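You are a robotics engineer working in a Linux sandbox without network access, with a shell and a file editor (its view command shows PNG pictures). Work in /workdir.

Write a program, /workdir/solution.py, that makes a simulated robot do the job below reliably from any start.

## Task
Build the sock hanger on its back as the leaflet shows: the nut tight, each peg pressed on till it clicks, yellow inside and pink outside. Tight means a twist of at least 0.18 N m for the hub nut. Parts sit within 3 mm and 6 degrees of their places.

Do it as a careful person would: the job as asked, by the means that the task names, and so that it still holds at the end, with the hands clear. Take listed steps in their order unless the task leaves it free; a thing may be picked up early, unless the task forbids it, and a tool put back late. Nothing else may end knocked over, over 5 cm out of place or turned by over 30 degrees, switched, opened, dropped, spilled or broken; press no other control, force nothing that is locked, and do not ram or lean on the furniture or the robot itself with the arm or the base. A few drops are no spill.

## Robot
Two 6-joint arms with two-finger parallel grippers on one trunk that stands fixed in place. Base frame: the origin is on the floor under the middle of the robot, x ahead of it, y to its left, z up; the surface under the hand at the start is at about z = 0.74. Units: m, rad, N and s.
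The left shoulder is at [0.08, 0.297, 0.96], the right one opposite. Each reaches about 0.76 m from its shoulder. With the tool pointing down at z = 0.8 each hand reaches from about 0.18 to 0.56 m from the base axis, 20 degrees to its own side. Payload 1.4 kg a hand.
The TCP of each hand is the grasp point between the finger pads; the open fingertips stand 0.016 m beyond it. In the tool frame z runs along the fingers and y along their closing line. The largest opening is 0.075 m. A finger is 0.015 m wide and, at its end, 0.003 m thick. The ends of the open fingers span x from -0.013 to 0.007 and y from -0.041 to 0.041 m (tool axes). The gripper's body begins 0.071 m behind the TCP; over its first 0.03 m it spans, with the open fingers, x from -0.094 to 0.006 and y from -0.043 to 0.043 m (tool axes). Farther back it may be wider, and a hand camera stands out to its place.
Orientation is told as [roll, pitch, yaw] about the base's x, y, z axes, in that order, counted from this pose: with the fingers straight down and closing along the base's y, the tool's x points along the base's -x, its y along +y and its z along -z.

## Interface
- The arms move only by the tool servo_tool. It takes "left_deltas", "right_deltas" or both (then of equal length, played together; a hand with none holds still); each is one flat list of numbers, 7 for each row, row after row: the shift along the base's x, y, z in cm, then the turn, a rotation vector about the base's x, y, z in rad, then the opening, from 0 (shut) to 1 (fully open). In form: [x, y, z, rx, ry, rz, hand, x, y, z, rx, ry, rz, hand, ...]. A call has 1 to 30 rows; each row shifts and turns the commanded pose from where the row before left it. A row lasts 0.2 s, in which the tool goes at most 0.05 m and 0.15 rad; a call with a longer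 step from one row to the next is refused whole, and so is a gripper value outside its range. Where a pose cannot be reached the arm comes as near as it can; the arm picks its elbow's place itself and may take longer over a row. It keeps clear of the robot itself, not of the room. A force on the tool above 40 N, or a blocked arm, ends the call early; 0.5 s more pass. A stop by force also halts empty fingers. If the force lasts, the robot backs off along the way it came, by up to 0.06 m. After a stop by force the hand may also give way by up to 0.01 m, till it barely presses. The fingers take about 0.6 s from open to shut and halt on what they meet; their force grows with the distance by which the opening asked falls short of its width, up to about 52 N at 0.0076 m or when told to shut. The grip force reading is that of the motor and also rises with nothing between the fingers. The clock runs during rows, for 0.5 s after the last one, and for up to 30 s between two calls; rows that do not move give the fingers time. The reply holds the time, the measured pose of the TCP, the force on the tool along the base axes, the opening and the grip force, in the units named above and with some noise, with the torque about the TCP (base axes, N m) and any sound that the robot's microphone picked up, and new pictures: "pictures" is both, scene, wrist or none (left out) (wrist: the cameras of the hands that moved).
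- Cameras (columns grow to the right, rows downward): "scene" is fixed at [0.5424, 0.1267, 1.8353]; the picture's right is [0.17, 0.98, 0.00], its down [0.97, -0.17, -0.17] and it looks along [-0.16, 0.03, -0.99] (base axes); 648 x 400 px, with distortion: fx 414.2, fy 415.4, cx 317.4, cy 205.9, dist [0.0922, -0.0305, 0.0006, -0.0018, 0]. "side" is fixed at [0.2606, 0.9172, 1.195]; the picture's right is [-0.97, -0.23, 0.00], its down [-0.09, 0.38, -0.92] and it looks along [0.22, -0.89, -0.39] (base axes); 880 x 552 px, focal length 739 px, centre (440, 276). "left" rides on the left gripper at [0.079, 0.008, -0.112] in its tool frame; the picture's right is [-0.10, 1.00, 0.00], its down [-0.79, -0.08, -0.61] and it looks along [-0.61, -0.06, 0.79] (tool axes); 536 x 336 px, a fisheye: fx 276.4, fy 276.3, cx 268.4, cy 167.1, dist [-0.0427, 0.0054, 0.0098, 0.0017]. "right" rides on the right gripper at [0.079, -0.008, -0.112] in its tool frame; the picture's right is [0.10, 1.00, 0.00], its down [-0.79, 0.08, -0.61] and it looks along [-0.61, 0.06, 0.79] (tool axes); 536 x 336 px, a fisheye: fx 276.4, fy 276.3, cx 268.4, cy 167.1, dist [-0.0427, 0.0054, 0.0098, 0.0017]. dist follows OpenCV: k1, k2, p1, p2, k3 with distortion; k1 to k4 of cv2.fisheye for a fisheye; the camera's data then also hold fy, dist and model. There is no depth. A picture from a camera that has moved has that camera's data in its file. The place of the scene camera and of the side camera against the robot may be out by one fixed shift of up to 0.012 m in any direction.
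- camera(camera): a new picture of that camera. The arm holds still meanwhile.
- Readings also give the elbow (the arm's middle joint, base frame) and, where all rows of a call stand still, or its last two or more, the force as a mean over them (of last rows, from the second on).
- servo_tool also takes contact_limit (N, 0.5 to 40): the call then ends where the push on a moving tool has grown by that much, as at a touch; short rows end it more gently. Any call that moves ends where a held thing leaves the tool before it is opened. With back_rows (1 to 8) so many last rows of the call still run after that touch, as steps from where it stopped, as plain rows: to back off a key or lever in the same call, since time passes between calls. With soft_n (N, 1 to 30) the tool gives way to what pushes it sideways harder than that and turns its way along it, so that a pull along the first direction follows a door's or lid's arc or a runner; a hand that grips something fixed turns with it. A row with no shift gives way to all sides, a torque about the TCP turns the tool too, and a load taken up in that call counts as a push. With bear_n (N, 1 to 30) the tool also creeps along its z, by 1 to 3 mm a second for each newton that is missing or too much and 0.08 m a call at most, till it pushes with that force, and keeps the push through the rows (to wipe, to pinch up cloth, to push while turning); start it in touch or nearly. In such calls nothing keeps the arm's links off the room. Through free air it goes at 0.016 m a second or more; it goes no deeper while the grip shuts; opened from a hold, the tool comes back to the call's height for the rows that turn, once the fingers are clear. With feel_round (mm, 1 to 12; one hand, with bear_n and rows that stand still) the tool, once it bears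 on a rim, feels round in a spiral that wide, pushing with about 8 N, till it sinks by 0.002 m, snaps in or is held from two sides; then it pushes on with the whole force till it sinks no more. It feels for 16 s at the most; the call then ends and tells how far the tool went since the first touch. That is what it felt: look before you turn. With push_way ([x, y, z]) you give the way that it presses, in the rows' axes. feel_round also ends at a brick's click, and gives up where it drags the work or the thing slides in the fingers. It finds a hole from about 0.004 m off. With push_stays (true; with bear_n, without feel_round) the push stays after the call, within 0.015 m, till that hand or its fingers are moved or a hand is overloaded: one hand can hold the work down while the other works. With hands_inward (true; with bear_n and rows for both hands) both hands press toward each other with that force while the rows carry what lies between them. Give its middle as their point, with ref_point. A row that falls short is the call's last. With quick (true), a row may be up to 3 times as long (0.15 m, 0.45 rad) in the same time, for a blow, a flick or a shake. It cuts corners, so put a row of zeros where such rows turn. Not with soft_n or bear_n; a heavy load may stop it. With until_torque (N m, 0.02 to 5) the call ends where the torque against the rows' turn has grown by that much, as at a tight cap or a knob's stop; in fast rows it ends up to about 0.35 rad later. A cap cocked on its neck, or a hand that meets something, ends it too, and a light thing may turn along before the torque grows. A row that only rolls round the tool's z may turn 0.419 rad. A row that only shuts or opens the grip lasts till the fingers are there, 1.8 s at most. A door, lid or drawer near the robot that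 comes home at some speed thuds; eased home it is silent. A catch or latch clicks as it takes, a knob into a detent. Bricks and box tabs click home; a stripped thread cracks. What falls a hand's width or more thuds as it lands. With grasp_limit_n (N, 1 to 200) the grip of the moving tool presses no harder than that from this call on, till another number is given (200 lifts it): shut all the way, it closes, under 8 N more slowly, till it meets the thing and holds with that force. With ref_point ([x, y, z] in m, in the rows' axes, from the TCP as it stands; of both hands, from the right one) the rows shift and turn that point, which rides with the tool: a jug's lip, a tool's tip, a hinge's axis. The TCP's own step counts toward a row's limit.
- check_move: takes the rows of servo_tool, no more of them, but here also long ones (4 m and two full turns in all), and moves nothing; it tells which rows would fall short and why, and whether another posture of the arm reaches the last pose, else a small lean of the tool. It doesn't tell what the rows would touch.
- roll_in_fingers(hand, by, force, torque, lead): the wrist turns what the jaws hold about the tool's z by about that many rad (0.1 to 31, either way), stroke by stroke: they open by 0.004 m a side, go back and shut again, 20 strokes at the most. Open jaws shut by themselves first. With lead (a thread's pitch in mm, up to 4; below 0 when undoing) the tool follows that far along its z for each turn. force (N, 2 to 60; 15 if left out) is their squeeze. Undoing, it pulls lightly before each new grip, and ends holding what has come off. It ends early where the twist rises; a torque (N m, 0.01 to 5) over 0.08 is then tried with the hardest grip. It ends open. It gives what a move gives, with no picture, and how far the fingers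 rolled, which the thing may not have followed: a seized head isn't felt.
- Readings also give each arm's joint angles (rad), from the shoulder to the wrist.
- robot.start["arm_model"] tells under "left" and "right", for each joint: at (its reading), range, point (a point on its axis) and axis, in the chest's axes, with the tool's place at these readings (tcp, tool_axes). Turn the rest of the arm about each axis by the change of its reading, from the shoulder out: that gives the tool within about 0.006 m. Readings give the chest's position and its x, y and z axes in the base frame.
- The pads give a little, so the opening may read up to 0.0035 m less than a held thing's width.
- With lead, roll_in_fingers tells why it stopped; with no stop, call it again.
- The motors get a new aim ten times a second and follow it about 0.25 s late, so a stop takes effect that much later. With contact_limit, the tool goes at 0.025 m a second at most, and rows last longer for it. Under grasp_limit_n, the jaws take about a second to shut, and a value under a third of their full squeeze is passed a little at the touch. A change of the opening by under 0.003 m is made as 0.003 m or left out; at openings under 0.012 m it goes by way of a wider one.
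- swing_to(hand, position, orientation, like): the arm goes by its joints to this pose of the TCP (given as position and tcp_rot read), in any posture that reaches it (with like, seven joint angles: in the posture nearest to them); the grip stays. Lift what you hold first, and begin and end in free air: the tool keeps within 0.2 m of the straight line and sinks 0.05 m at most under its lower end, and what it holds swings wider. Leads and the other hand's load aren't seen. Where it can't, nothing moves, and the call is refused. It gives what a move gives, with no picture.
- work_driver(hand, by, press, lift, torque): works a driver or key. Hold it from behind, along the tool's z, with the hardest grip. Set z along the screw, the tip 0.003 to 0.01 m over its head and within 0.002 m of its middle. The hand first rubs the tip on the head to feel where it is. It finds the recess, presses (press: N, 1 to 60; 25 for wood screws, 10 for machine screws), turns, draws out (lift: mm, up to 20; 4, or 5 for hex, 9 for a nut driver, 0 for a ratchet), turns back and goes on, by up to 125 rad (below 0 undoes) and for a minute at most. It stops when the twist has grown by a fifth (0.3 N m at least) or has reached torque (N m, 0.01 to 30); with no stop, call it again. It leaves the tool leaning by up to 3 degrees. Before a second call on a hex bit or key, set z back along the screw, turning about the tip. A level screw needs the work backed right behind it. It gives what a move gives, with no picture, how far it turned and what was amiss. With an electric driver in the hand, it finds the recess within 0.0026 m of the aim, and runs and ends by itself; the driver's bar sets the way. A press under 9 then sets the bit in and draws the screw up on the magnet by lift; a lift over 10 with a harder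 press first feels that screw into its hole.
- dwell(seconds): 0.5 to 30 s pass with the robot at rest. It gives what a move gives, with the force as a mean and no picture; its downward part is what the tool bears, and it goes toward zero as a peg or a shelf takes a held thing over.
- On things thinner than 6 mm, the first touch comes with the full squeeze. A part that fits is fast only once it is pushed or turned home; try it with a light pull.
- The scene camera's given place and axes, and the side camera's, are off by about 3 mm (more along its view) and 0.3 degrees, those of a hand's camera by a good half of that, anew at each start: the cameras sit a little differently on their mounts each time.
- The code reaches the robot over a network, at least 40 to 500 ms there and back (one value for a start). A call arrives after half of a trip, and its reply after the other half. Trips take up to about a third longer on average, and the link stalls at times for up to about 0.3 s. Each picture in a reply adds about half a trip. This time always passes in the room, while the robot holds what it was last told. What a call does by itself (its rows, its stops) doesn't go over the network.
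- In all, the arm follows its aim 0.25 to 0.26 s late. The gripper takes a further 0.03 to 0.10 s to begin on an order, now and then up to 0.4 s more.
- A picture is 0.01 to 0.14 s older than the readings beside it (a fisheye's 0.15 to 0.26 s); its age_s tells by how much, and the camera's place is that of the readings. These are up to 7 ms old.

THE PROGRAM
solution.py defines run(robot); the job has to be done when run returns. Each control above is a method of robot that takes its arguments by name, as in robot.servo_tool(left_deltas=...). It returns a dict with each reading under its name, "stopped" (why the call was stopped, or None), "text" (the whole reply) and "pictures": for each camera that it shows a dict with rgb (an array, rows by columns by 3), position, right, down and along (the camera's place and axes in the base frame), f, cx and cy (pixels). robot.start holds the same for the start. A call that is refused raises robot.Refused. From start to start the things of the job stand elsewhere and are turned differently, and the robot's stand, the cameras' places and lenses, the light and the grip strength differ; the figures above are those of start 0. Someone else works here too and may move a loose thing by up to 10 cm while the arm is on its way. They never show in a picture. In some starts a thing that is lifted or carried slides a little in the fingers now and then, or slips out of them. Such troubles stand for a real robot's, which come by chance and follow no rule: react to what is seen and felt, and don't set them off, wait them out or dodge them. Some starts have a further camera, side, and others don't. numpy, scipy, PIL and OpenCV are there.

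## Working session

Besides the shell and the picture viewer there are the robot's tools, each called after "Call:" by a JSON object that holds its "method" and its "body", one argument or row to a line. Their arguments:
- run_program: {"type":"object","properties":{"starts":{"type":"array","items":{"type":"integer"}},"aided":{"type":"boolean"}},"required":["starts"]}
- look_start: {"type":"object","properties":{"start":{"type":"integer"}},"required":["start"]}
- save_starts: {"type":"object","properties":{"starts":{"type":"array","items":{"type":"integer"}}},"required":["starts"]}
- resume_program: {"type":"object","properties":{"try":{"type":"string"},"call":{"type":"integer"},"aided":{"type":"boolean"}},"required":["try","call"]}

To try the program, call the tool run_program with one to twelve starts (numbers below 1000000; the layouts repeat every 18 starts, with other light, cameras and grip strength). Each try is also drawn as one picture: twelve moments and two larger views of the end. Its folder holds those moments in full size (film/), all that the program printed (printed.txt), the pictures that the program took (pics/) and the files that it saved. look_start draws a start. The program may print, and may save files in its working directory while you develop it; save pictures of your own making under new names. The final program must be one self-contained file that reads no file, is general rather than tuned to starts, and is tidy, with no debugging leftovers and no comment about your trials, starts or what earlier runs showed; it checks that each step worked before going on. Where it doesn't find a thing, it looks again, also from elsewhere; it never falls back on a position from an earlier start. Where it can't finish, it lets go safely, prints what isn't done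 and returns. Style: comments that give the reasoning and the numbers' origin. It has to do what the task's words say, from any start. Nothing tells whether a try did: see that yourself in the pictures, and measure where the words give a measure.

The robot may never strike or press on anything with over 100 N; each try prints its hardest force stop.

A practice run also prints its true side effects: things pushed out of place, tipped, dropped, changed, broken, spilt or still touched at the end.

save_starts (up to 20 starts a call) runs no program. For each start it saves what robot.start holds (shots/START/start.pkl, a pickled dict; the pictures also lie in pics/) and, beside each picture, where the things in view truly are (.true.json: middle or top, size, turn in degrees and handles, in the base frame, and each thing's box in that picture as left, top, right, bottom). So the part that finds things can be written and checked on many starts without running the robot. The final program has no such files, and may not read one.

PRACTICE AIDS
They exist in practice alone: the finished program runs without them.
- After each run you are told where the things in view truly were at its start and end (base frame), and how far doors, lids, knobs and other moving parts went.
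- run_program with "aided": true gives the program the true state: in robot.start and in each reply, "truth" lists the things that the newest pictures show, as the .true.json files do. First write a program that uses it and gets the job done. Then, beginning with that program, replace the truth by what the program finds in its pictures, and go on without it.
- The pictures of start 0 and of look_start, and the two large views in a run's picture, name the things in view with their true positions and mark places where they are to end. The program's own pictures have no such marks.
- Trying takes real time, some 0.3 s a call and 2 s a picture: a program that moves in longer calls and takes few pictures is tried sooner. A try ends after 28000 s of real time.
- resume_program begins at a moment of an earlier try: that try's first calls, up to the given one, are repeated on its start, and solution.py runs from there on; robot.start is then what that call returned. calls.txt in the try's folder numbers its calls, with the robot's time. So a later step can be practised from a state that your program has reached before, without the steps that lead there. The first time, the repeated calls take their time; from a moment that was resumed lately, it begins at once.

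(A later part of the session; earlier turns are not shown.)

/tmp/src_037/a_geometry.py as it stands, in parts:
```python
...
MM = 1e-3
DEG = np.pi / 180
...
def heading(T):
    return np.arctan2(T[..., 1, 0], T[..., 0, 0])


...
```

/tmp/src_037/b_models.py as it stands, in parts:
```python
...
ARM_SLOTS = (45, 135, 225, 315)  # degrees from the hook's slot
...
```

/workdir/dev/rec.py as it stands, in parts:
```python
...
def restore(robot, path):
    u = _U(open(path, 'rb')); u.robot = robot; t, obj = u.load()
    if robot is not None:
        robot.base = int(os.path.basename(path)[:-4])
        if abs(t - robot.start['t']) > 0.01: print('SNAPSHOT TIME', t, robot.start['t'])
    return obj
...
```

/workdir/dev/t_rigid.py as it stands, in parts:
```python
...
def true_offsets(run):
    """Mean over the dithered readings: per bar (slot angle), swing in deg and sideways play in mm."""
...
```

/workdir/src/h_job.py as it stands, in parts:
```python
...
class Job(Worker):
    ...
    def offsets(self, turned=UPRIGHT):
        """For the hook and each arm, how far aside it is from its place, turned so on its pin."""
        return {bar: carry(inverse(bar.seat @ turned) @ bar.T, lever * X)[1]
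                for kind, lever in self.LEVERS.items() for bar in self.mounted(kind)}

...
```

Call:
{"method": "run_program", "body": {
  "starts": [180,181,182,183,184,185,186,187,188,189,190,191],
  "aided": true
}}

```text
start 180: the program ran to its end; ended at 1285 s after 676 calls; force stops 0; side effects: none; picture: runs/040_start180/film.png
truly, at the start (base frame, m): hanger hub middle [0.435, 0.118, 0.766], turned -95.0 degrees; hanger arm middle [0.343, 0.228, 0.759], turned 167.0 degrees; hanger arm middle [0.424, 0.275, 0.759], turned 0.0 degrees; hanger arm middle [0.402, -0.036, 0.759], turned 103.0 degrees; hanger arm middle [0.424, -0.125, 0.759], turned 0.0 degrees; hanger hook middle [0.556, -0.16, 0.755], turned 73.0 degrees; clamp disc middle [0.647, 0.386, 0.746], turned -11.0 degrees; hub nut middle [0.544, 0.386, 0.754], turned -84.0 degrees; yellow hanger peg middle [0.42, 0.385, 0.78], turned -90.0 degrees; yellow hanger peg middle [0.48, 0.445, 0.78], turned -90.0 degrees; yellow hanger peg middle [0.42, -0.185, 0.78], turned -90.0 degrees; yellow hanger peg middle [0.48, -0.245, 0.78], turned -90.0 degrees; pink hanger peg middle [0.48, 0.385, 0.78], turned -90.0 degrees; pink hanger peg middle [0.42, 0.445, 0.78], turned -90.0 degrees; pink hanger peg middle [0.48, -0.185, 0.78], turned -90.0 degrees; pink hanger peg middle [0.42, -0.245, 0.78], turned -90.0 degrees
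truly, at the end (base frame, m): hanger hub middle [0.464, 0.013, 0.767], turned -93.0 degrees; hanger arm middle [0.402, 0.081, 0.759], turned 132.0 degrees; hanger arm middle [0.395, -0.047, 0.759], turned -139.0 degrees; hanger arm middle [0.531, 0.074, 0.759], turned 42.0 degrees; hanger arm middle [0.524, -0.055, 0.759], turned -48.0 degrees; hanger hook middle [0.535, 0.009, 0.755], turned -3.0 degrees; clamp disc middle [0.464, 0.013, 0.769], turned -69.0 degrees; hub nut middle [0.464, 0.013, 0.783], turned 105.0 degrees; yellow hanger peg middle [0.421, 0.385, 0.78], turned -90.0 degrees; yellow hanger peg middle [0.481, 0.445, 0.78], turned -90.0 degrees; yellow hanger peg middle [0.421, -0.185, 0.78], turned -90.0 degrees; yellow hanger peg middle [0.481, -0.245, 0.78], turned -90.0 degrees; pink hanger peg middle [0.481, 0.385, 0.78], turned -90.0 degrees; pink hanger peg middle [0.421, 0.445, 0.78], turned -90.0 degrees; pink hanger peg middle [0.481, -0.185, 0.78], turned -90.0 degrees; pink hanger peg middle [0.421, -0.245, 0.78], turned -90.0 degrees
corrections 2 offsets [ 0.18  0.27 -1.2   0.1  -0.35]

start 181: the program ran to its end; ended at 1019 s after 517 calls; force stops 0; side effects: none; picture: runs/040_start181/film.png
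truly, at the start (base frame, m): hanger hub middle [0.356, -0.074, 0.766], turned -155.0 degrees; hanger arm middle [0.424, 0.125, 0.759], turned 0.0 degrees; hanger arm middle [0.424, 0.075, 0.759], turned 0.0 degrees; hanger arm middle [0.374, -0.231, 0.759], turned -13.0 degrees; hanger arm middle [0.379, -0.289, 0.759], turned -176.0 degrees; hanger hook middle [0.543, -0.258, 0.755], turned -40.0 degrees; clamp disc middle [0.555, 0.115, 0.753], turned -90.0 degrees; hub nut middle [0.528, 0.308, 0.754], turned -123.0 degrees; yellow hanger peg middle [0.42, 0.185, 0.78], turned -90.0 degrees; yellow hanger peg middle [0.48, 0.245, 0.78], turned -90.0 degrees; yellow hanger peg middle [0.42, -0.385, 0.78], turned -90.0 degrees; yellow hanger peg middle [0.48, -0.445, 0.78], turned -90.0 degrees; pink hanger peg middle [0.48, 0.185, 0.78], turned -90.0 degrees; pink hanger peg middle [0.42, 0.245, 0.78], turned -90.0 degrees; pink hanger peg middle [0.48, -0.385, 0.78], turned -90.0 degrees; pink hanger peg middle [0.42, -0.445, 0.78], turned -90.0 degrees
truly, at the end (base frame, m): hanger hub middle [0.464, -0.078, 0.767], turned -10.0 degrees; hanger arm middle [0.538, -0.026, 0.759], turned 36.0 degrees; hanger arm middle [0.517, -0.153, 0.759], turned -54.0 degrees; hanger arm middle [0.411, -0.004, 0.759], turned 125.0 degrees; hanger arm middle [0.39, -0.132, 0.759], turned -144.0 degrees; hanger hook middle [0.476, -0.007, 0.755], turned 81.0 degrees; clamp disc middle [0.464, -0.079, 0.769], turned -150.0 degrees; hub nut middle [0.464, -0.078, 0.783], turned -77.0 degrees; yellow hanger peg middle [0.421, 0.185, 0.78], turned -90.0 degrees; yellow hanger peg middle [0.481, 0.245, 0.78], turned -90.0 degrees; yellow hanger peg middle [0.42, -0.385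, 0.78], turned -90.0 degrees; yellow hanger peg middle [0.48, -0.445, 0.78], turned -90.0 degrees; pink hanger peg middle [0.481, 0.185, 0.78], turned -90.0 degrees; pink hanger peg middle [0.421, 0.245, 0.78], turned -90.0 degrees; pink hanger peg middle [0.48, -0.385, 0.78], turned -90.0 degrees; pink hanger peg middle [0.42, -0.445, 0.78], turned -90.0 degrees
corrections 1 offsets [-0.25 -0.27 -1.28 -0.47 -0.06]

start 182: the program ran to its end; ended at 1432 s after 654 calls; force stops 0; side effects: none; picture: runs/040_start182/film.png
truly, at the start (base frame, m): hanger hub middle [0.495, -0.012, 0.766], turned 165.0 degrees; hanger arm middle [0.354, 0.235, 0.759], turned 6.0 degrees; hanger arm middle [0.374, 0.175, 0.759], turned 0.0 degrees; hanger arm middle [0.341, -0.163, 0.759], turned -22.0 degrees; hanger arm middle [0.374, -0.225, 0.759], turned 0.0 degrees; hanger hook middle [0.576, -0.265, 0.752], turned -171.0 degrees; clamp disc middle [0.588, 0.273, 0.75], turned 152.0 degrees; hub nut middle [0.533, 0.365, 0.754], turned 95.0 degrees; yellow hanger peg middle [0.37, 0.285, 0.78], turned -90.0 degrees; yellow hanger peg middle [0.43, 0.345, 0.78], turned -90.0 degrees; yellow hanger peg middle [0.37, -0.285, 0.78], turned -90.0 degrees; yellow hanger peg middle [0.43, -0.345, 0.78], turned -90.0 degrees; pink hanger peg middle [0.43, 0.285, 0.78], turned -90.0 degrees; pink hanger peg middle [0.37, 0.345, 0.78], turned -90.0 degrees; pink hanger peg middle [0.43, -0.285, 0.78], turned -90.0 degrees; pink hanger peg middle [0.37, -0.345, 0.78], turned -90.0 degrees
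truly, at the end (base frame, m): hanger hub middle [0.394, 0.022, 0.767], turned 173.0 degrees; hanger arm middle [0.323, -0.035, 0.759], turned -141.0 degrees; hanger arm middle [0.465, 0.08, 0.759], turned 39.0 degrees; hanger arm middle [0.336, 0.093, 0.759], turned 129.0 degrees; hanger arm middle [0.451, -0.049, 0.759], turned -51.0 degrees; hanger hook middle [0.387, -0.049, 0.755], turned -95.0 degrees; clamp disc middle [0.393, 0.022, 0.769], turned -172.0 degrees; hub nut middle [0.394, 0.022, 0.783], turned 105.0 degrees; yellow hanger peg middle [0.37, 0.285, 0.78], turned -90.0 degrees; yellow hanger peg middle [0.43, 0.345, 0.78], turned -90.0 degrees; yellow hanger peg middle [0.37, -0.285, 0.78], turned -90.0 degrees; yellow hanger peg middle [0.43, -0.345, 0.78], turned -90.0 degrees; pink hanger peg middle [0.43, 0.285, 0.78], turned -90.0 degrees; pink hanger peg middle [0.37, 0.345, 0.78], turned -90.0 degrees; pink hanger peg middle [0.43, -0.285, 0.78], turned -90.0 degrees; pink hanger peg middle [0.37, -0.345, 0.78], turned -90.0 degrees
Trying again, since the hanger is not clearly seen.
corrections 2 offsets [ 1.55  0.42  0.29  0.66 -0.38]

start 183: the program ran to its end; ended at 1292 s after 669 calls; force stops 0; side effects: none; picture: runs/040_start183/film.png
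truly, at the start (base frame, m): hanger hub middle [0.256, 0.032, 0.766], turned 57.0 degrees; hanger arm middle [0.324, 0.225, 0.759], turned 0.0 degrees; hanger arm middle [0.324, 0.175, 0.759], turned 0.0 degrees; hanger arm middle [0.286, -0.169, 0.759], turned 26.0 degrees; hanger arm middle [0.324, -0.225, 0.759], turned 0.0 degrees; hanger hook middle [0.438, -0.159, 0.755], turned 17.0 degrees; clamp disc middle [0.455, 0.215, 0.753], turned -90.0 degrees; hub nut middle [0.31, 0.427, 0.747], turned -176.0 degrees; yellow hanger peg middle [0.32, 0.285, 0.78], turned -90.0 degrees; yellow hanger peg middle [0.38, 0.345, 0.78], turned -90.0 degrees; yellow hanger peg middle [0.32, -0.285, 0.78], turned -90.0 degrees; yellow hanger peg middle [0.38, -0.345, 0.78], turned -90.0 degrees; pink hanger peg middle [0.38, 0.285, 0.78], turned -90.0 degrees; pink hanger peg middle [0.32, 0.345, 0.78], turned -90.0 degrees; pink hanger peg middle [0.38, -0.285, 0.78], turned -90.0 degrees; pink hanger peg middle [0.32, -0.345, 0.78], turned -90.0 degrees
truly, at the end (base frame, m): hanger hub middle [0.349, 0.023, 0.767], turned -96.0 degrees; hanger arm middle [0.42, 0.08, 0.759], turned 39.0 degrees; hanger arm middle [0.278, -0.035, 0.759], turned -141.0 degrees; hanger arm middle [0.407, -0.048, 0.759], turned -51.0 degrees; hanger arm middle [0.291, 0.093, 0.759], turned 130.0 degrees; hanger hook middle [0.42, 0.017, 0.755], turned -3.0 degrees; clamp disc middle [0.349, 0.022, 0.769], turned -123.0 degrees; hub nut middle [0.349, 0.023, 0.783], turned 25.0 degrees; yellow hanger peg middle [0.32, 0.285, 0.78], turned -90.0 degrees; yellow hanger peg middle [0.38, 0.345, 0.78], turned -90.0 degrees; yellow hanger peg middle [0.32, -0.285, 0.78], turned -90.0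 degrees; yellow hanger peg middle [0.38, -0.345, 0.78], turned -90.0 degrees; pink hanger peg middle [0.38, 0.285, 0.78], turned -90.0 degrees; pink hanger peg middle [0.32, 0.345, 0.78], turned -90.0 degrees; pink hanger peg middle [0.38, -0.285, 0.78], turned -90.0 degrees; pink hanger peg middle [0.32, -0.345, 0.78], turned -90.0 degrees
corrections 2 offsets [ 1.21 -0.92 -0.28 -1.28  0.34]

start 184: the program ran to its end; ended at 1246 s after 672 calls; force stops 0; side effects: none; picture: runs/040_start184/film.png
truly, at the start (base frame, m): hanger hub middle [0.564, -0.06, 0.766], turned -119.0 degrees; hanger arm middle [0.356, 0.156, 0.746], turned -85.0 degrees; hanger arm middle [0.474, 0.175, 0.759], turned 0.0 degrees; hanger arm middle [0.453, -0.2, 0.759], turned 10.0 degrees; hanger arm middle [0.551, -0.147, 0.759], turned -1.0 degrees; hanger hook middle [0.605, -0.245, 0.755], turned -90.0 degrees; clamp disc middle [0.687, 0.292, 0.75], turned 166.0 degrees; hub nut middle [0.465, 0.417, 0.751], turned 29.0 degrees; yellow hanger peg middle [0.47, 0.285, 0.78], turned -90.0 degrees; yellow hanger peg middle [0.53, 0.345, 0.78], turned -90.0 degrees; yellow hanger peg middle [0.47, -0.285, 0.78], turned -90.0 degrees; yellow hanger peg middle [0.53, -0.345, 0.78], turned -90.0 degrees; pink hanger peg middle [0.53, 0.285, 0.78], turned -90.0 degrees; pink hanger peg middle [0.47, 0.345, 0.78], turned -90.0 degrees; pink hanger peg middle [0.53, -0.285, 0.78], turned -90.0 degrees; pink hanger peg middle [0.47, -0.345, 0.78], turned -90.0 degrees
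truly, at the end (base frame, m): hanger hub middle [0.502, 0.102, 0.767], turned -104.0 degrees; hanger arm middle [0.58, 0.149, 0.759], turned 31.0 degrees; hanger arm middle [0.424, 0.055, 0.759], turned -149.0 degrees; hanger arm middle [0.454, 0.18, 0.759], turned 121.0 degrees; hanger arm middle [0.55, 0.025, 0.759], turned -59.0 degrees; hanger hook middle [0.572, 0.086, 0.755], turned -12.0 degrees; clamp disc middle [0.501, 0.102, 0.769], turned -172.0 degrees; hub nut middle [0.502, 0.102, 0.783], turned -63.0 degrees; yellow hanger peg middle [0.471, 0.285, 0.78], turned -90.0 degrees; yellow hanger peg middle [0.531, 0.345, 0.78], turned -90.0 degrees; yellow hanger peg middle [0.47, -0.285, 0.78], turned -90.0 degrees; yellow hanger peg middle [0.53, -0.345, 0.78], turned -90.0 degrees; pink hanger peg middle [0.531, 0.285, 0.78], turned -90.0 degrees; pink hanger peg middle [0.471, 0.345, 0.78], turned -90.0 degrees; pink hanger peg middle [0.53, -0.285, 0.78], turned -90.0 degrees; pink hanger peg middle [0.47, -0.345, 0.78], turned -90.0 degrees
Trying again, since the fingers have come down on something.
corrections 1 offsets [ 0.98 -0.75  0.52 -0.45  0.41]

start 185: the program ran to its end; ended at 1183 s after 596 calls; force stops 0; side effects: none; picture: runs/040_start185/film.png
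truly, at the start (base frame, m): hanger hub middle [0.531, 0.088, 0.766], turned -89.0 degrees; hanger arm middle [0.389, 0.063, 0.759], turned -85.0 degrees; hanger arm middle [0.474, 0.175, 0.759], turned 0.0 degrees; hanger arm middle [0.549, -0.15, 0.759], turned 10.0 degrees; hanger arm middle [0.382, -0.197, 0.759], turned -86.0 degrees; hanger hook middle [0.605, -0.245, 0.755], turned -90.0 degrees; clamp disc middle [0.6, 0.204, 0.753], turned 5.0 degrees; hub nut middle [0.574, 0.372, 0.754], turned 72.0 degrees; yellow hanger peg middle [0.47, 0.285, 0.78], turned -90.0 degrees; yellow hanger peg middle [0.53, 0.345, 0.78], turned -90.0 degrees; yellow hanger peg middle [0.47, -0.285, 0.78], turned -90.0 degrees; yellow hanger peg middle [0.53, -0.345, 0.78], turned -90.0 degrees; pink hanger peg middle [0.53, 0.285, 0.78], turned -90.0 degrees; pink hanger peg middle [0.47, 0.345, 0.78], turned -90.0 degrees; pink hanger peg middle [0.53, -0.285, 0.78], turned -90.0 degrees; pink hanger peg middle [0.47, -0.345, 0.78], turned -90.0 degrees
truly, at the end (base frame, m): hanger hub middle [0.513, 0.1, 0.767], turned -100.0 degrees; hanger arm middle [0.437, 0.048, 0.759], turned -146.0 degrees; hanger arm middle [0.564, 0.025, 0.759], turned -55.0 degrees; hanger arm middle [0.46, 0.175, 0.759], turned 125.0 degrees; hanger arm middle [0.588, 0.151, 0.759], turned 34.0 degrees; hanger hook middle [0.583, 0.086, 0.755], turned -12.0 degrees; clamp disc middle [0.513, 0.1, 0.769], turned -90.0 degrees; hub nut middle [0.513, 0.1, 0.783], turned -88.0 degrees; yellow hanger peg middle [0.471, 0.285, 0.78], turned -90.0 degrees; yellow hanger peg middle [0.531, 0.345, 0.78], turned -90.0 degrees; yellow hanger peg middle [0.47, -0.285, 0.78], turned -90.0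 degrees; yellow hanger peg middle [0.53, -0.345, 0.78], turned -90.0 degrees; pink hanger peg middle [0.531, 0.285, 0.78], turned -90.0 degrees; pink hanger peg middle [0.471, 0.345, 0.78], turned -90.0 degrees; pink hanger peg middle [0.53, -0.285, 0.78], turned -90.0 degrees; pink hanger peg middle [0.47, -0.345, 0.78], turned -90.0 degrees
corrections 1 offsets [-1.22 -1.45 -0.95 -1.28 -0.31]

start 186: the program ran to its end; ended at 1495 s after 650 calls; force stops 0; side effects: none; picture: runs/040_start186/film.png
truly, at the start (base frame, m): hanger hub middle [0.459, -0.022, 0.766], turned 50.0 degrees; hanger arm middle [0.334, 0.277, 0.759], turned 21.0 degrees; hanger arm middle [0.374, 0.225, 0.759], turned 0.0 degrees; hanger arm middle [0.305, -0.144, 0.759], turned 172.0 degrees; hanger arm middle [0.286, 0.14, 0.759], turned 165.0 degrees; hanger hook middle [0.505, -0.195, 0.755], turned -90.0 degrees; clamp disc middle [0.505, 0.265, 0.753], turned -90.0 degrees; hub nut middle [0.539, 0.421, 0.754], turned 176.0 degrees; yellow hanger peg middle [0.37, 0.335, 0.78], turned -90.0 degrees; yellow hanger peg middle [0.43, 0.395, 0.78], turned -90.0 degrees; yellow hanger peg middle [0.37, -0.235, 0.78], turned -90.0 degrees; yellow hanger peg middle [0.43, -0.295, 0.78], turned -90.0 degrees; pink hanger peg middle [0.43, 0.335, 0.78], turned -90.0 degrees; pink hanger peg middle [0.37, 0.395, 0.78], turned -90.0 degrees; pink hanger peg middle [0.43, -0.235, 0.78], turned -90.0 degrees; pink hanger peg middle [0.37, -0.295, 0.78], turned -90.0 degrees
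truly, at the end (base frame, m): hanger hub middle [0.401, 0.019, 0.767], turned -2.0 degrees; hanger arm middle [0.468, 0.082, 0.759], turned 43.0 degrees; hanger arm middle [0.334, -0.042, 0.759], turned -137.0 degrees; hanger arm middle [0.34, 0.087, 0.759], turned 133.0 degrees; hanger arm middle [0.464, -0.047, 0.759], turned -47.0 degrees; hanger hook middle [0.403, 0.091, 0.755], turned 88.0 degrees; clamp disc middle [0.401, 0.02, 0.769], turned -143.0 degrees; hub nut middle [0.401, 0.019, 0.783], turned 42.0 degrees; yellow hanger peg middle [0.37, 0.335, 0.78], turned -90.0 degrees; yellow hanger peg middle [0.43, 0.395, 0.78], turned -90.0 degrees; yellow hanger peg middle [0.37, -0.235, 0.78], turned -90.0 degrees; yellow hanger peg middle [0.43, -0.295, 0.78], turned -90.0 degrees; pink hanger peg middle [0.43, 0.335, 0.78], turned -90.0 degrees; pink hanger peg middle [0.37, 0.395, 0.78], turned -90.0 degrees; pink hanger peg middle [0.43, -0.235, 0.78], turned -90.0 degrees; pink hanger peg middle [0.37, -0.295, 0.78], turned -90.0 degrees
corrections 2 offsets [-0.03 -0.31 -0.82  0.78 -1.63]

start 187: the program ran to its end; ended at 1163 s after 603 calls; force stops 0; side effects: none; picture: runs/040_start187/film.png
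truly, at the start (base frame, m): hanger hub middle [0.541, -0.127, 0.766], turned 98.0 degrees; hanger arm middle [0.361, 0.134, 0.759], turned -171.0 degrees; hanger arm middle [0.424, 0.075, 0.759], turned 0.0 degrees; hanger arm middle [0.335, -0.117, 0.759], turned 96.0 degrees; hanger arm middle [0.424, -0.325, 0.759], turned 0.0 degrees; hanger hook middle [0.555, -0.345, 0.755], turned -90.0 degrees; clamp disc middle [0.555, 0.115, 0.753], turned -90.0 degrees; hub nut middle [0.549, 0.193, 0.754], turned 135.0 degrees; yellow hanger peg middle [0.42, 0.185, 0.78], turned -90.0 degrees; yellow hanger peg middle [0.48, 0.245, 0.78], turned -90.0 degrees; yellow hanger peg middle [0.42, -0.385, 0.78], turned -90.0 degrees; yellow hanger peg middle [0.48, -0.445, 0.78], turned -90.0 degrees; pink hanger peg middle [0.48, 0.185, 0.78], turned -90.0 degrees; pink hanger peg middle [0.42, 0.245, 0.78], turned -90.0 degrees; pink hanger peg middle [0.48, -0.385, 0.78], turned -90.0 degrees; pink hanger peg middle [0.42, -0.445, 0.78], turned -90.0 degrees
truly, at the end (base frame, m): hanger hub middle [0.452, -0.137, 0.767], turned 85.0 degrees; hanger arm middle [0.382, -0.196, 0.759], turned -140.0 degrees; hanger arm middle [0.521, -0.078, 0.759], turned 41.0 degrees; hanger arm middle [0.393, -0.068, 0.759], turned 130.0 degrees; hanger arm middle [0.511, -0.207, 0.759], turned -50.0 degrees; hanger hook middle [0.38, -0.132, 0.755], turned 176.0 degrees; clamp disc middle [0.452, -0.136, 0.769], turned -117.0 degrees; hub nut middle [0.452, -0.137, 0.783], turned -5.0 degrees; yellow hanger peg middle [0.42, 0.185, 0.78], turned -90.0 degrees; yellow hanger peg middle [0.48, 0.245, 0.78], turned -90.0 degrees; yellow hanger peg middle [0.42, -0.385, 0.78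], turned -90.0 degrees; yellow hanger peg middle [0.48, -0.445, 0.78], turned -90.0 degrees; pink hanger peg middle [0.48, 0.185, 0.78], turned -90.0 degrees; pink hanger peg middle [0.42, 0.245, 0.78], turned -90.0 degrees; pink hanger peg middle [0.48, -0.385, 0.78], turned -90.0 degrees; pink hanger peg middle [0.42, -0.445, 0.78], turned -90.0 degrees
corrections 1 offsets [0.38 0.52 1.98 0.05 0.33]

start 188: the program ran to its end; ended at 1252 s after 614 calls; force stops 0; side effects: none; picture: runs/040_start188/film.png
truly, at the start (base frame, m): hanger hub middle [0.469, -0.157, 0.766], turned -92.0 degrees; hanger arm middle [0.347, 0.087, 0.759], turned -176.0 degrees; hanger arm middle [0.424, 0.125, 0.759], turned 0.0 degrees; hanger arm middle [0.424, -0.225, 0.759], turned 0.0 degrees; hanger arm middle [0.339, -0.117, 0.759], turned -86.0 degrees; hanger hook middle [0.555, -0.295, 0.755], turned -90.0 degrees; clamp disc middle [0.555, 0.165, 0.753], turned -90.0 degrees; hub nut middle [0.443, 0.367, 0.75], turned -17.0 degrees; yellow hanger peg middle [0.42, 0.235, 0.78], turned -90.0 degrees; yellow hanger peg middle [0.48, 0.295, 0.78], turned -90.0 degrees; yellow hanger peg middle [0.42, -0.335, 0.78], turned -90.0 degrees; yellow hanger peg middle [0.48, -0.395, 0.78], turned -90.0 degrees; pink hanger peg middle [0.48, 0.235, 0.78], turned -90.0 degrees; pink hanger peg middle [0.42, 0.295, 0.78], turned -90.0 degrees; pink hanger peg middle [0.48, -0.335, 0.78], turned -90.0 degrees; pink hanger peg middle [0.42, -0.395, 0.78], turned -90.0 degrees
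truly, at the end (base frame, m): hanger hub middle [0.461, -0.065, 0.767], turned -90.0 degrees; hanger arm middle [0.397, -0.131, 0.759], turned -135.0 degrees; hanger arm middle [0.525, 0.0, 0.759], turned 45.0 degrees; hanger arm middle [0.526, -0.13, 0.759], turned -45.0 degrees; hanger arm middle [0.396, -0.001, 0.759], turned 135.0 degrees; hanger hook middle [0.532, -0.065, 0.755], turned 0.0 degrees; clamp disc middle [0.461, -0.066, 0.769], turned -129.0 degrees; hub nut middle [0.461, -0.065, 0.783], turned -95.0 degrees; yellow hanger peg middle [0.42, 0.235, 0.78], turned -90.0 degrees; yellow hanger peg middle [0.48, 0.295, 0.78], turned -90.0 degrees; yellow hanger peg middle [0.42, -0.335, 0.78], turned -90.0 degrees; yellow hanger peg middle [0.48, -0.395, 0.78], turned -90.0 degrees; pink hanger peg middle [0.48, 0.235, 0.78], turned -90.0 degrees; pink hanger peg middle [0.42, 0.295, 0.78], turned -90.0 degrees; pink hanger peg middle [0.48, -0.335, 0.78], turned -90.0 degrees; pink hanger peg middle [0.42, -0.395, 0.78], turned -90.0 degrees
Trying again, since the hanger is not clearly seen.
corrections 1 offsets [-0.32 -1.31 -0.86 -1.38 -1.49]

start 189: the program ran to its end; ended at 1361 s after 706 calls; force stops 0; side effects: none; picture: runs/040_start189/film.png
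truly, at the start (base frame, m): hanger hub middle [0.429, 0.088, 0.766], turned 2.0 degrees; hanger arm middle [0.225, -0.01, 0.759], turned -123.0 degrees; hanger arm middle [0.324, 0.175, 0.759], turned 0.0 degrees; hanger arm middle [0.271, -0.166, 0.759], turned -5.0 degrees; hanger arm middle [0.307, -0.246, 0.759], turned -178.0 degrees; hanger hook middle [0.455, -0.245, 0.755], turned -90.0 degrees; clamp disc middle [0.452, 0.239, 0.753], turned -178.0 degrees; hub nut middle [0.261, 0.303, 0.754], turned -2.0 degrees; yellow hanger peg middle [0.32, 0.285, 0.78], turned -90.0 degrees; yellow hanger peg middle [0.38, 0.345, 0.78], turned -90.0 degrees; yellow hanger peg middle [0.32, -0.285, 0.78], turned -90.0 degrees; yellow hanger peg middle [0.38, -0.345, 0.78], turned -90.0 degrees; pink hanger peg middle [0.38, 0.285, 0.78], turned -90.0 degrees; pink hanger peg middle [0.32, 0.345, 0.78], turned -90.0 degrees; pink hanger peg middle [0.38, -0.285, 0.78], turned -90.0 degrees; pink hanger peg middle [0.32, -0.345, 0.78], turned -90.0 degrees
truly, at the end (base frame, m): hanger hub middle [0.379, -0.026, 0.767], turned -6.0 degrees; hanger arm middle [0.45, 0.031, 0.759], turned 39.0 degrees; hanger arm middle [0.309, -0.084, 0.759], turned -141.0 degrees; hanger arm middle [0.322, 0.045, 0.759], turned 129.0 degrees; hanger arm middle [0.437, -0.097, 0.759], turned -51.0 degrees; hanger hook middle [0.386, 0.046, 0.755], turned 84.0 degrees; clamp disc middle [0.38, -0.026, 0.769], turned 126.0 degrees; hub nut middle [0.379, -0.026, 0.783], turned -171.0 degrees; yellow hanger peg middle [0.32, 0.285, 0.78], turned -90.0 degrees; yellow hanger peg middle [0.38, 0.345, 0.78], turned -90.0 degrees; yellow hanger peg middle [0.32, -0.285, 0.78], turned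 -90.0 degrees; yellow hanger peg middle [0.38, -0.345, 0.78], turned -90.0 degrees; pink hanger peg middle [0.38, 0.285, 0.78], turned -90.0 degrees; pink hanger peg middle [0.32, 0.345, 0.78], turned -90.0 degrees; pink hanger peg middle [0.38, -0.285, 0.78], turned -90.0 degrees; pink hanger peg middle [0.32, -0.345, 0.78], turned -90.0 degrees
corrections 2 offsets [ 0.43  0.   -0.46  0.17 -0.72]

start 190: the program ran to its end; ended at 1233 s after 620 calls; force stops 0; side effects: none; picture: runs/040_start190/film.png
truly, at the start (base frame, m): hanger hub middle [0.308, 0.081, 0.766], turned -13.0 degrees; hanger arm middle [0.374, 0.275, 0.759], turned 0.0 degrees; hanger arm middle [0.374, 0.225, 0.759], turned 0.0 degrees; hanger arm middle [0.298, -0.105, 0.759], turned -172.0 degrees; hanger arm middle [0.454, -0.097, 0.759], turned 31.0 degrees; hanger hook middle [0.532, -0.213, 0.755], turned -175.0 degrees; clamp disc middle [0.505, 0.265, 0.753], turned -90.0 degrees; hub nut middle [0.47, 0.466, 0.751], turned -120.0 degrees; yellow hanger peg middle [0.37, 0.335, 0.78], turned -90.0 degrees; yellow hanger peg middle [0.43, 0.395, 0.78], turned -90.0 degrees; yellow hanger peg middle [0.37, -0.235, 0.78], turned -90.0 degrees; yellow hanger peg middle [0.43, -0.295, 0.78], turned -90.0 degrees; pink hanger peg middle [0.43, 0.335, 0.78], turned -90.0 degrees; pink hanger peg middle [0.37, 0.395, 0.78], turned -90.0 degrees; pink hanger peg middle [0.43, -0.235, 0.78], turned -90.0 degrees; pink hanger peg middle [0.37, -0.295, 0.78], turned -90.0 degrees
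truly, at the end (base frame, m): hanger hub middle [0.397, 0.048, 0.767], turned 85.0 degrees; hanger arm middle [0.467, 0.107, 0.759], turned 40.0 degrees; hanger arm middle [0.456, -0.021, 0.759], turned -50.0 degrees; hanger arm middle [0.327, -0.01, 0.759], turned -140.0 degrees; hanger arm middle [0.338, 0.119, 0.759], turned 130.0 degrees; hanger hook middle [0.325, 0.055, 0.755], turned 174.0 degrees; clamp disc middle [0.397, 0.049, 0.769], turned -136.0 degrees; hub nut middle [0.397, 0.048, 0.783], turned -25.0 degrees; yellow hanger peg middle [0.37, 0.335, 0.78], turned -90.0 degrees; yellow hanger peg middle [0.43, 0.395, 0.78], turned -90.0 degrees; yellow hanger peg middle [0.37, -0.235, 0.78], turned -90.0 degrees; yellow hanger peg middle [0.43, -0.295, 0.78], turned -90.0 degrees; pink hanger peg middle [0.43, 0.335, 0.78], turned -90.0 degrees; pink hanger peg middle [0.37, 0.395, 0.78], turned -90.0 degrees; pink hanger peg middle [0.43, -0.235, 0.78], turned -90.0 degrees; pink hanger peg middle [0.37, -0.295, 0.78], turned -90.0 degrees
corrections 2 offsets [-0.21  1.   -0.23 -0.19  0.26]

start 191: the program ran to its end; ended at 1638 s after 745 calls; force stops 0; side effects: none; picture: runs/040_start191/film.png
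truly, at the start (base frame, m): hanger hub middle [0.441, 0.055, 0.766], turned 122.0 degrees; hanger arm middle [0.274, 0.105, 0.759], turned -128.0 degrees; hanger arm middle [0.374, 0.225, 0.759], turned 0.0 degrees; hanger arm middle [0.282, -0.195, 0.759], turned -50.0 degrees; hanger arm middle [0.282, -0.023, 0.759], turned 140.0 degrees; hanger hook middle [0.508, -0.143, 0.755], turned -88.0 degrees; clamp disc middle [0.505, 0.265, 0.753], turned -90.0 degrees; hub nut middle [0.309, 0.374, 0.754], turned 102.0 degrees; yellow hanger peg middle [0.37, 0.335, 0.78], turned -90.0 degrees; yellow hanger peg middle [0.43, 0.395, 0.78], turned -90.0 degrees; yellow hanger peg middle [0.37, -0.235, 0.78], turned -90.0 degrees; yellow hanger peg middle [0.43, -0.295, 0.78], turned -90.0 degrees; pink hanger peg middle [0.43, 0.335, 0.78], turned -90.0 degrees; pink hanger peg middle [0.37, 0.395, 0.78], turned -90.0 degrees; pink hanger peg middle [0.43, -0.235, 0.78], turned -90.0 degrees; pink hanger peg middle [0.37, -0.295, 0.78], turned -90.0 degrees
truly, at the end (base frame, m): hanger hub middle [0.425, -0.032, 0.767], turned 174.0 degrees; hanger arm middle [0.496, 0.026, 0.759], turned 39.0 degrees; hanger arm middle [0.355, -0.09, 0.759], turned -140.0 degrees; hanger arm middle [0.367, 0.039, 0.759], turned 129.0 degrees; hanger arm middle [0.482, -0.103, 0.759], turned -51.0 degrees; hanger hook middle [0.419, -0.103, 0.755], turned -95.0 degrees; clamp disc middle [0.425, -0.032, 0.769], turned -149.0 degrees; hub nut middle [0.425, -0.032, 0.783], turned 92.0 degrees; yellow hanger peg middle [0.37, 0.335, 0.78], turned -90.0 degrees; yellow hanger peg middle [0.43, 0.395, 0.78], turned -90.0 degrees; yellow hanger peg middle [0.37, -0.235, 0.78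], turned -90.0 degrees; yellow hanger peg middle [0.43, -0.295, 0.78], turned -90.0 degrees; pink hanger peg middle [0.43, 0.335, 0.78], turned -90.0 degrees; pink hanger peg middle [0.37, 0.395, 0.78], turned -90.0 degrees; pink hanger peg middle [0.43, -0.235, 0.78], turned -90.0 degrees; pink hanger peg middle [0.37, -0.295, 0.78], turned -90.0 degrees
corrections 2 offsets [ 0.92  0.65  0.47 -0.45  1.12]
```

```bash
cd /workdir/dev; cat > z.py <<'EOF'
from t_rigid import *
import os
E = []
for run in sorted(os.path.basename(d) for d in glob.glob('/workdir/runs/040_*')):
    tru = true_offsets(run); true = {s: v[1] + (60.1 * v[0] * DEG if s else 0) for s, (v, n) in tru.items()}
    n0 = [int(l.split()[0][1:]) for l in open(f'/workdir/runs/{run}/trace.txt') if 'MARK tight' in l][-1]
    job = restore(None, f'/workdir/runs/{run}/snap/{n0}.pkl')
    est = {round(heading(b.seat) / DEG) % 360: v / MM for b, v in job.offsets().items()}
    t = np.array([true[s] for s in sorted(true)]); e = np.array([est[s] for s in sorted(true)]); E.append(e - t)
    print(run, 'true', t, 'est-true', e - t, 'along', np.array([tru[s][0][2] - 91.2 for s in ARM_SLOTS]))
E = np.array(E)[:, 1:]; print(E.mean(), np.sqrt((E ** 2).mean()), np.abs(E).max())
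EOF
python z.py; for r in /workdir/runs/040*; do echo ${r: -3}; grep "GAUGE\|straighten\|MISHAP" $r/trace.txt | cut -d']' -f2- | sed 's/straighten //; s/white //; s/teal //' | tr '\n' ';' | cut -c1-900; echo; done
```

```text
040_start180 true [ 0.55  0.39  0.52 -1.36  0.04] est-true [-0.38 -0.29 -0.24  0.16 -0.39] along [-0.29  0.36  0.44 -0.27]
040_start181 true [0.74 0.81 0.81 0.65 0.8 ] est-true [-0.99 -1.28 -0.87 -0.92 -2.08] along [ 0.47  0.39 -0.05 -0.5 ]
040_start182 true [1.46 0.21 1.32 1.71 0.93] est-true [ 0.09 -0.6  -1.03 -1.06 -0.51] along [ 0.01  0.27  0.05 -0.18]
040_start183 true [1.85 0.66 1.8  0.23 0.7 ] est-true [-0.64 -0.94 -1.46 -1.15 -1.98] along [ 0.28 -0.2  -0.16  0.03]
040_start184 true [1.38 0.29 1.03 0.55 0.79] est-true [-0.4  -1.04 -1.48 -0.04 -0.38] along [-0.29  0.08  0.26 -0.07]
040_start185 true [-0.67 -0.71  0.72 -1.16 -1.19] est-true [-0.55 -0.57 -1.03  0.22 -0.26] along [-0.23  0.32  0.38 -0.38]
040_start186 true [ 0.32 -1.2  -0.98  1.    0.51] est-true [-0.36 -0.43  0.16 -0.21 -0.82] along [-0.11 -0.09  0.25  0.35]
040_start187 true [ 0.7  -0.06  0.04  2.25  0.25] est-true [-0.32  0.58  0.29 -0.27 -0.2 ] along [ 0.   -0.04 -0.22  0.16]
040_start188 true [-0.19 -0.3  -0.82 -0.34 -1.03] est-true [-0.13 -0.56 -0.56 -0.96 -0.46] along [-0.35 -0.39  0.54  0.35]
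040_start189 true [ 0.7   0.45  0.16 -0.07 -0.04] est-true [-0.27 -0.28 -0.16 -0.64 -0.42] along [ 0.13  0.45 -0.01 -0.37]
040_start190 true [-0.46 -0.66  0.91  0.37  0.37] est-true [ 0.25  0.47  0.1  -0.6  -0.1 ] along [-0.28 -0.37  0.36  0.51]
040_start191 true [1.28 0.11 1.38 2.16 1.66] est-true [-0.36 -0.56 -0.9  -1.03 -1.01] along [-0.21 -0.1   0.21  0.05]
-0.57933329956902 0.8114959538039487 2.0758471824629985
180
 GAUGE 0 [ 3.57  8.54 -2.64  8.81 -0.07] hub -1.15; GAUGE 1 [ 2.74  6.76 -4.36  7.9  -1.09] hub 0.40; hook 2.7 -> -1.3; arm 6.7 -> -1.6; arm -4.5 -> -2.5; arm 7.6 -> -1.4; hook -1.5 -> -1.7; arm -2.9 -> -1.2; GAUGE 1 [-0.71 -1.34 -1.69 -0.79 -2.42] hub 3.85; GAUGE 2 [-0.96 -2.08 -2.98 -0.97 -3.15] hub 4.55; arm -2.1 -> -1.0; arm -3.1 -> -2.1; arm -3.2 -> -1.1; arm -2.7 -> -1.9; GAUGE 2 [ 0.18  0.27 -1.2   0.1  -0.35] hub 6.12;

181
 GAUGE 0 [ 3.07 -3.06  6.86  8.22  3.39] hub 89.50; GAUGE 1 [ 1.96 -4.29  5.51  6.28  1.73] hub 90.66; hook 2.0 -> -0.8; arm -4.3 -> 0.3; arm 5.6 -> -0.8; arm 6.6 -> -0.3; arm 1.6 -> -0.0; GAUGE 1 [-0.25 -0.27 -1.28 -0.47 -0.06] hub 91.34;

182
 MISHAP the hanger is not clearly seen; GAUGE 0 [3.06 7.67 7.67 7.76 7.59] hub -88.26; GAUGE 1 [2.72 6.04 6.98 5.2  7.18] hub -87.10; hook 2.7 -> 0.1; arm 6.3 -> 0.0; arm 7.1 -> -0.0; arm 5.5 -> -1.4; arm 7.2 -> -0.8; GAUGE 1 [ 0.69 -0.68  0.1  -2.21 -1.52] hub -85.84; GAUGE 2 [ 0.58 -0.67 -0.36 -3.02 -1.47] hub -85.14; arm -3.0 -> -0.6; GAUGE 2 [ 1.55  0.42  0.29  0.66 -0.38] hub -85.24;

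183
 GAUGE 0 [1.92 5.63 6.69 3.33 6.55] hub -0.84; GAUGE 1 [1.68 3.26 6.49 2.69 3.14] hub 0.08; hook 1.7 -> 1.0; arm 3.3 -> -1.6; arm 6.3 -> -0.5; arm 2.4 -> -2.3; arm 3.1 -> -2.3; hook 0.9 -> 0.4; arm -2.0 -> 1.6; arm -3.2 -> -2.4; arm -2.8 -> -0.6; GAUGE 1 [ 1.47  2.16 -0.59 -1.78  0.51] hub -0.25; GAUGE 2 [ 1.28  2.01  0.15 -1.12  0.28] hub 0.55; hook 1.3 -> 0.4; arm 1.9 -> -1.0; GAUGE 2 [ 1.21 -0.92 -0.28 -1.28  0.34] hub 2.01;

184
 MISHAP the fingers have come down on something; GAUGE 0 [1.99 4.41 4.8  6.93 4.43] hub -2.49; GAUGE 1 [1.57 4.23 4.43 5.96 4.23] hub -1.51; hook 1.6 -> -1.8; arm 4.4 -> -0.2; arm 4.3 -> 0.7; arm 6.0 -> -1.5; arm 3.5 -> -0.4; hook -2.3 -> 0.1; arm 0.3 -> -1.7; GAUGE 1 [ 0.98 -0.75  0.52 -0.45  0.41] hub -1.49;

185
 GAUGE 0 [3.28 3.42 1.68 8.3  8.45] hub -1.57; GAUGE 1 [2.87 3.16 1.02 7.89 7.22] hub -0.49; hook 2.9 -> -1.7; arm 3.4 -> -1.0; arm 0.8 -> -1.0; arm 7.2 -> -2.4; arm 7.1 -> -1.3; hook -2.0 -> -2.0; arm -3.2 -> -2.1; GAUGE 1 [-1.22 -1.45 -0.95 -1.28 -0.31] hub 0.76;

186
 GAUGE 0 [2.62 4.46 8.01 1.51 7.62] hub 91.78; GAUGE 1 [2.3  4.48 6.47 0.15 7.51] hub 92.85; hook 2.3 -> -0.7; arm 4.6 -> -1.5; arm 6.6 -> -2.8; arm 0.3 -> -1.3; arm 7.2 -> -1.7; arm -3.4 -> -1.8; GAUGE 1 [-0.85 -2.95 -1.82 -2.7  -2.09] hub 99.84; GAUGE 2 [-1.1  -2.85 -2.52 -3.4  -2.17] hub 100.85; arm -2.8 -> -0.9; arm -2.5 -> -1.5; arm -3.3 -> -0.1; arm -2.1 -> -1.7; GAUGE 2 [-0.03 -0.31 -0.82  0.78 -1.63] hub 99.87;

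187
 GAUGE 0 [ 2.5   3.87  2.74  6.46 -3.92] hub -178.10; GAUGE 1 [ 1.95  3.43  2.05  5.7  -4.47] hub -176.97; hook 1.9 -> -1.1; arm 3.4 -> -0.2; arm 2.1 -> 0.2; arm 5.4 -> -1.7; arm -4.6 -> 0.3; arm 0.3 -> -0.7; GAUGE 1 [0.38 0.52 1.98 0.05 0.33] hub -173.01;

188
 MISHAP the hanger is not clearly seen; GAUGE 0 [-0.8   6.4   6.58  7.79 -2.78] hub 2.46; GAUGE 1 [-1.3   5.4   6.51  7.06 -3.41] hub 3.41; arm 5.4 -> -0.9; arm 6.4 -> 1.3; arm 7.0 -> -2.2; arm -3.6 -> 0.6; hook -1.5 -> -0.2; arm 1.2 -> 0.5; arm -2.0 -> -2.6; arm 0.5 -> -0.6; GAUGE 1 [-0.32 -1.31 -0.86 -1.38 -1.49] hub 6.98;

189
 GAUGE 0 [3.36 9.21 7.82 8.86 8.52] hub 88.35; GAUGE 1 [3.06 5.61 7.18 8.52 6.13] hub 89.73; hook 3.1 -> -0.6; arm 5.6 -> -2.2; arm 7.2 -> -1.9; arm 8.4 -> 0.1; arm 5.9 -> -2.8; arm -2.3 -> -2.0; arm -2.5 -> -1.2; arm -2.9 -> -1.2; GAUGE 1 [-0.73 -2.59 -2.45 -1.57 -2.1 ] hub 93.75; GAUGE 2 [-0.52 -3.99 -2.08 -0.55 -3.11] hub 94.45; arm -4.0 -> -2.1; arm -2.1 -> -1.2; arm -3.2 -> -1.8; arm -2.2 -> -1.8; GAUGE 2 [ 0.43  0.   -0.46  0.17 -0.72] hub 93.76;

190
 GAUGE 0 [2.96 5.48 7.34 5.86 7.35] hub 179.98; GAUGE 1 [2.17 5.07 6.62 5.13 5.92] hub -179.08; hook 2.2 -> -0.9; arm 5.1 -> -0.2; arm 6.5 -> -2.0; arm 5.2 -> -0.2; arm 5.7 -> -1.4; GAUGE 1 [-0.87 -0.66 -1.33 -1.21 -2.65] hub -175.31; GAUGE 2 [-1.11  0.17 -1.26 -0.81 -3.03] hub -174.70; arm -3.0 -> -0.3; GAUGE 2 [-0.21  1.   -0.23 -0.19  0.26] hub -174.52;

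191
 GAUGE 0 [2.54 6.69 8.04 6.2  8.73] hub -88.00; GAUGE 1 [1.66 5.18 6.52 4.27 6.62] hub -86.74; hook 1.7 -> -0.5; arm 5.3 -> -2.4; arm 6.6 -> -1.4; arm 4.1 -> -2.5; arm 6.7 -> -2.1; arm -2.6 -> -1.6; arm -2.4 -> -1.6; arm -2.1 -> -2.9; GAUGE 1 [-0.14 -2.61 -2.63 -1.38 -1.86] hub -85.93; GAUGE 2 [-0.39 -2.09 -2.26 -1.38 -1.44] hub -85.45; arm -2.1 -> -2.0; arm -2.2 -> -0.8; arm -2.2 -> -0.5; GAUGE 2 [ 0.92  0.65  0.47 -0.45  1.12] hub -85.22;
```

```bash
cd /workdir/runs; for r in 040_start182 040_start188 040_start184; do echo == $r; grep -B12 -A3 MISHAP $r/trace.txt | cut -c1-260; done
```

```text
== 040_start182
[111 t273]   see left 0.2s warm*:0.4/0.88 warm:0.8/0.95 thub:0.4/0.43 ppeg:0.8/0.84 ypeg:0.7/0.62 warm:0.6/0.87 missing 16 []
[111 t273]     inhand [49.48 -0.5  18.91] err [ 0.26 -0.05 -0.91  0.09 -0.33] carrier err [ 1.39  0.84 -0.22  0.15 -0.06] REL [ 1.43 -0.19 -0.69]
[113 t277] PRESS arm 6 [-0.14 -0.45 13.1 ]  -> [-0.43  0.06  0.19] rot [-0.2   0.28 -0.25] depth 9.3 f 4.6 {}
[114 t280] PRESS arm 6 [-0.43  0.06  0.19]  -> [-0.58  0.05 -0.01] rot [-0.2   0.28 -0.25] depth 9.0 f 8.2 {}
[118 t286]   see left 0.3s warm:1.0/0.86 warm:0.8/0.95 warm:0.7/0.90 ppeg:0.9/0.87 ypeg:0.7/0.57 thub:0.4/0.47 missing 16 []
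[118 t286] take white arm right cost 2.5 at [ 380.59 -252.05  747.07] yaw -0 tilt 0 lean 9 w 13 to [414.87  -0.85 746.98] yaw -44 tilt 0
[121 t298]   see right 1.5s ppeg:1.0/0.79 warm:0.7/0.95 ypeg:1.0/0.76 thook:1.0/0.80 thub:0.2/0.85 missing 16 []
[126 t306]   see right 4.9s ppeg:1.0/0.73 warm:0.8/0.95 ypeg:1.0/0.82 thook:0.5/0.76 missing 16 []
[133 t319]   see right 0.3s warm*:0.4/0.77 ppeg:1.0/0.77 ypeg:1.0/0.84 thook:0.2/0.61 ypeg:0.7/0.59 ppeg:0.7/0.75 missing 16 []
[133 t319]     inhand [89.52  0.32  5.91] err [ 1.26 -0.35 -0.37  0.5  -0.23] carrier err [ 1.28  1.02 -0.22  0.25 -0.06] REL [ 0.94 -0.99 -0.14]
[136 t323]   see right 0.2s warm*:0.4/0.88 ppeg:1.0/0.89 ypeg:1.0/0.86 ypeg:0.7/0.50 ppeg:0.7/0.84 missing 16 []
[136 t323]     inhand [89.52  0.37  6.58] err [ 0.84 -0.24 -1.17  0.45  0.33] carrier err [ 1.28  1.01 -0.22  0.25 -0.07] REL [ 0.56 -1.2  -0.95]
[136 t323] MISHAP the hanger is not clearly seen
[137 t326] put_down white arm [ 367.42 -145.15  747.  ] yaw -4 tilt 0
[143 t339]   see right 0.3s warm:0.7/0.97 ppeg:1.0/0.85 ypeg:0.8/0.72 thook:0.3/0.68 warm:0.9/0.84 thub:0.5/0.52 ypeg:0.1/1.00 warm:0.2/0.71 warm:0.1/0.29 missing 16 []
[143 t339] look_at [0.4  0.02 0.77] 0.3
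== 040_start188
[53 t136]   see right 0.3s warm*:0.5/0.73 thub:0.4/0.55 thook:0.6/0.61 ypeg:1.0/0.70 ppeg:0.5/0.63 ppeg:0.2/0.27 ypeg:0.2/0.49 warm:0.1/0.69 missing 16 []
[53 t136]     inhand [50.01  0.27  5.62] err [-1.12  5.42 -0.32  0.   -0.11] carrier err [-1.14  6.22 -0.24 -0.29 -0.05] REL [ 0.58 -0.55 -0.08]
[55 t140] PRESS arm 6 [ 0.15 -0.22 13.44]  -> [ 0.06 -0.49 -0.78] rot [-0.24 -0.12  0.04] depth 10.3 f 4.3 {}
[56 t143] PRESS arm 6 [ 0.06 -0.49 -0.78]  -> [-0.08 -0.38 -1.09] rot [-0.24 -0.12  0.04] depth 10.1 f 7.8 {}
[60 t148]   see right 0.4s warm:1.0/0.82 thook:0.2/0.75 ypeg:1.0/0.71 ppeg:0.5/0.54 thub:0.4/0.53 ppeg:0.2/0.33 ypeg:0.6/0.67 warm:0.1/0.70 missing 16 []
[60 t148] take white arm right cost 1.2 at [334.58 -59.54 746.99] yaw -85 tilt 0 lean 9 w 13 to [427.56 -58.08 747.  ] yaw 135 tilt 0
[62 t153]   see right 0.3s warm:1.0/0.94 thub:0.9/0.66 warm:1.0/0.76 missing 16 []
[65 t157]   see right 1.4s warm:1.0/0.93 thub:0.9/0.63 warm:1.0/0.71 missing 16 []
[73 t174]   see right 0.3s warm*:0.4/0.95 warm:0.3/0.81 warm:0.8/0.81 ppeg:1.0/0.87 wdisc:0.8/0.72 ppeg:0.2/0.63 ypeg:0.7/0.86 thub:0.4/0.39 missing 16 []
[73 t174]     inhand [48.24 -0.17 27.75] err [-1.    5.78 -0.8   0.03 -0.38] carrier err [-1.86  6.34 -0.23 -0.3  -0.07] REL [-1.01 -0.21 -0.58]
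[76 t179]   see right 0.4s warm*:0.4/0.93 warm:0.3/0.75 warm:0.6/0.75 ypeg:0.5/0.93 ppeg:0.6/0.51 thub:0.4/0.33 ppeg:0.8/0.87 wdisc:0.5/0.62 ypeg:0.4/0.83 missing 16 []
[76 t179]     inhand [48.09 -0.26 27.91] err [-0.63  5.19 -0.49 -0.09 -0.19] carrier err [-1.92  6.32 -0.23 -0.29 -0.07] REL [-1.71 -0.1  -0.26]
[76 t179] MISHAP the hanger is not clearly seen
[77 t181] put_down white arm [ 302.72 -249.46  740.  ] yaw 93 tilt 0
[83 t194]   see right 0.2s warm:1.0/0.97 thub:0.4/0.77 warm:0.9/0.82 missing 16 []
[83 t194] look_at [ 0.45 -0.08  0.77] 0.3
== 040_start184
[238 t461]     inhand [31.31  0.42 10.97] err [ 7.37 -9.01 -1.06  0.19  0.42] carrier err [ 6.47 -8.69 -0.07 -0.25 -0.08] REL [ 0.9  -0.32 -0.99]
[241 t464]   see left 0.7s thook*:0.4/0.80 warm:1.0/0.87 warm:1.0/0.83 thub:0.4/0.74 wdisc:1.0/0.86 ppeg:0.4/0.93 warm:0.1/0.98 warm:0.1/0.95 missing 16 []
[241 t464]     inhand [31.35  0.41 11.1 ] err [ 6.76 -9.17 -0.1  -0.19  0.29] carrier err [ 6.38 -8.77 -0.06 -0.25 -0.09] REL [ 0.38 -0.41 -0.04]
[244 t469] PRESS hook 6 [-0.51 -0.04 13.39]  -> [-0.14  0.73 -1.17] rot [ 0.07 -0.02  0.2 ] depth 10.6 f 4.9 {}
[245 t472] PRESS hook 6 [-0.14  0.73 -1.17]  -> [-0.04  0.72 -1.17] rot [ 0.07 -0.02  0.2 ] depth 10.2 f 7.9 {}
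[249 t478]   see left 0.3s warm:1.0/0.86 thook:0.9/0.77 warm:1.0/0.83 thub:0.4/0.74 wdisc:1.0/0.84 ppeg:0.6/0.91 missing 16 []
[249 t478] look_at [0.68 0.3  0.75] 0.21
[251 t481]   see left 0.3s wdisc:1.0/0.84 warm:0.3/0.89 thook:0.3/0.83 missing 16 []
[251 t481] take white disc left cost 4.7 at [677.68 301.84 745.42] yaw 1 tilt 3 lean 52 w 29 to [478.85 -70.27 747.  ] yaw 16 tilt 0
[253 t486]   see left 0.4s wdisc:1.0/0.83 warm:0.8/0.90 thook:0.8/0.66 warm:0.7/0.84 thub:0.1/0.52 missing 16 []
[253 t486] take white disc left cost 10.5 at [678.58 303.48 744.51] yaw 2 tilt 4 lean 43 w 29 to [422.77 -68.04 747.  ] yaw -91 tilt 0
[255 t492]   see left 0.2s wdisc:1.0/0.86 warm:0.2/0.87 missing 16 []
[258 t495] MISHAP the fingers have come down on something
[259 t497] look_at [0.49 0.11 0.77] 0.3
[262 t502]   see left 0.4s thub:0.7/0.78 warm:0.7/0.94 ypeg:1.0/0.90 warm:1.0/0.93 thook:0.9/0.71 warm:0.9/0.85 ppeg:1.0/0.96 ppeg:1.0/0.90 ypeg:0.9/0.89 warm:0.5/0.85 missing 16 []
[262 t502] take white disc left cost 4.8 at [677.94 302.37 744.81] yaw 1 tilt 4 lean 52 w 29 to [478.83 -70.22 747.  ] yaw 16 tilt 0
```

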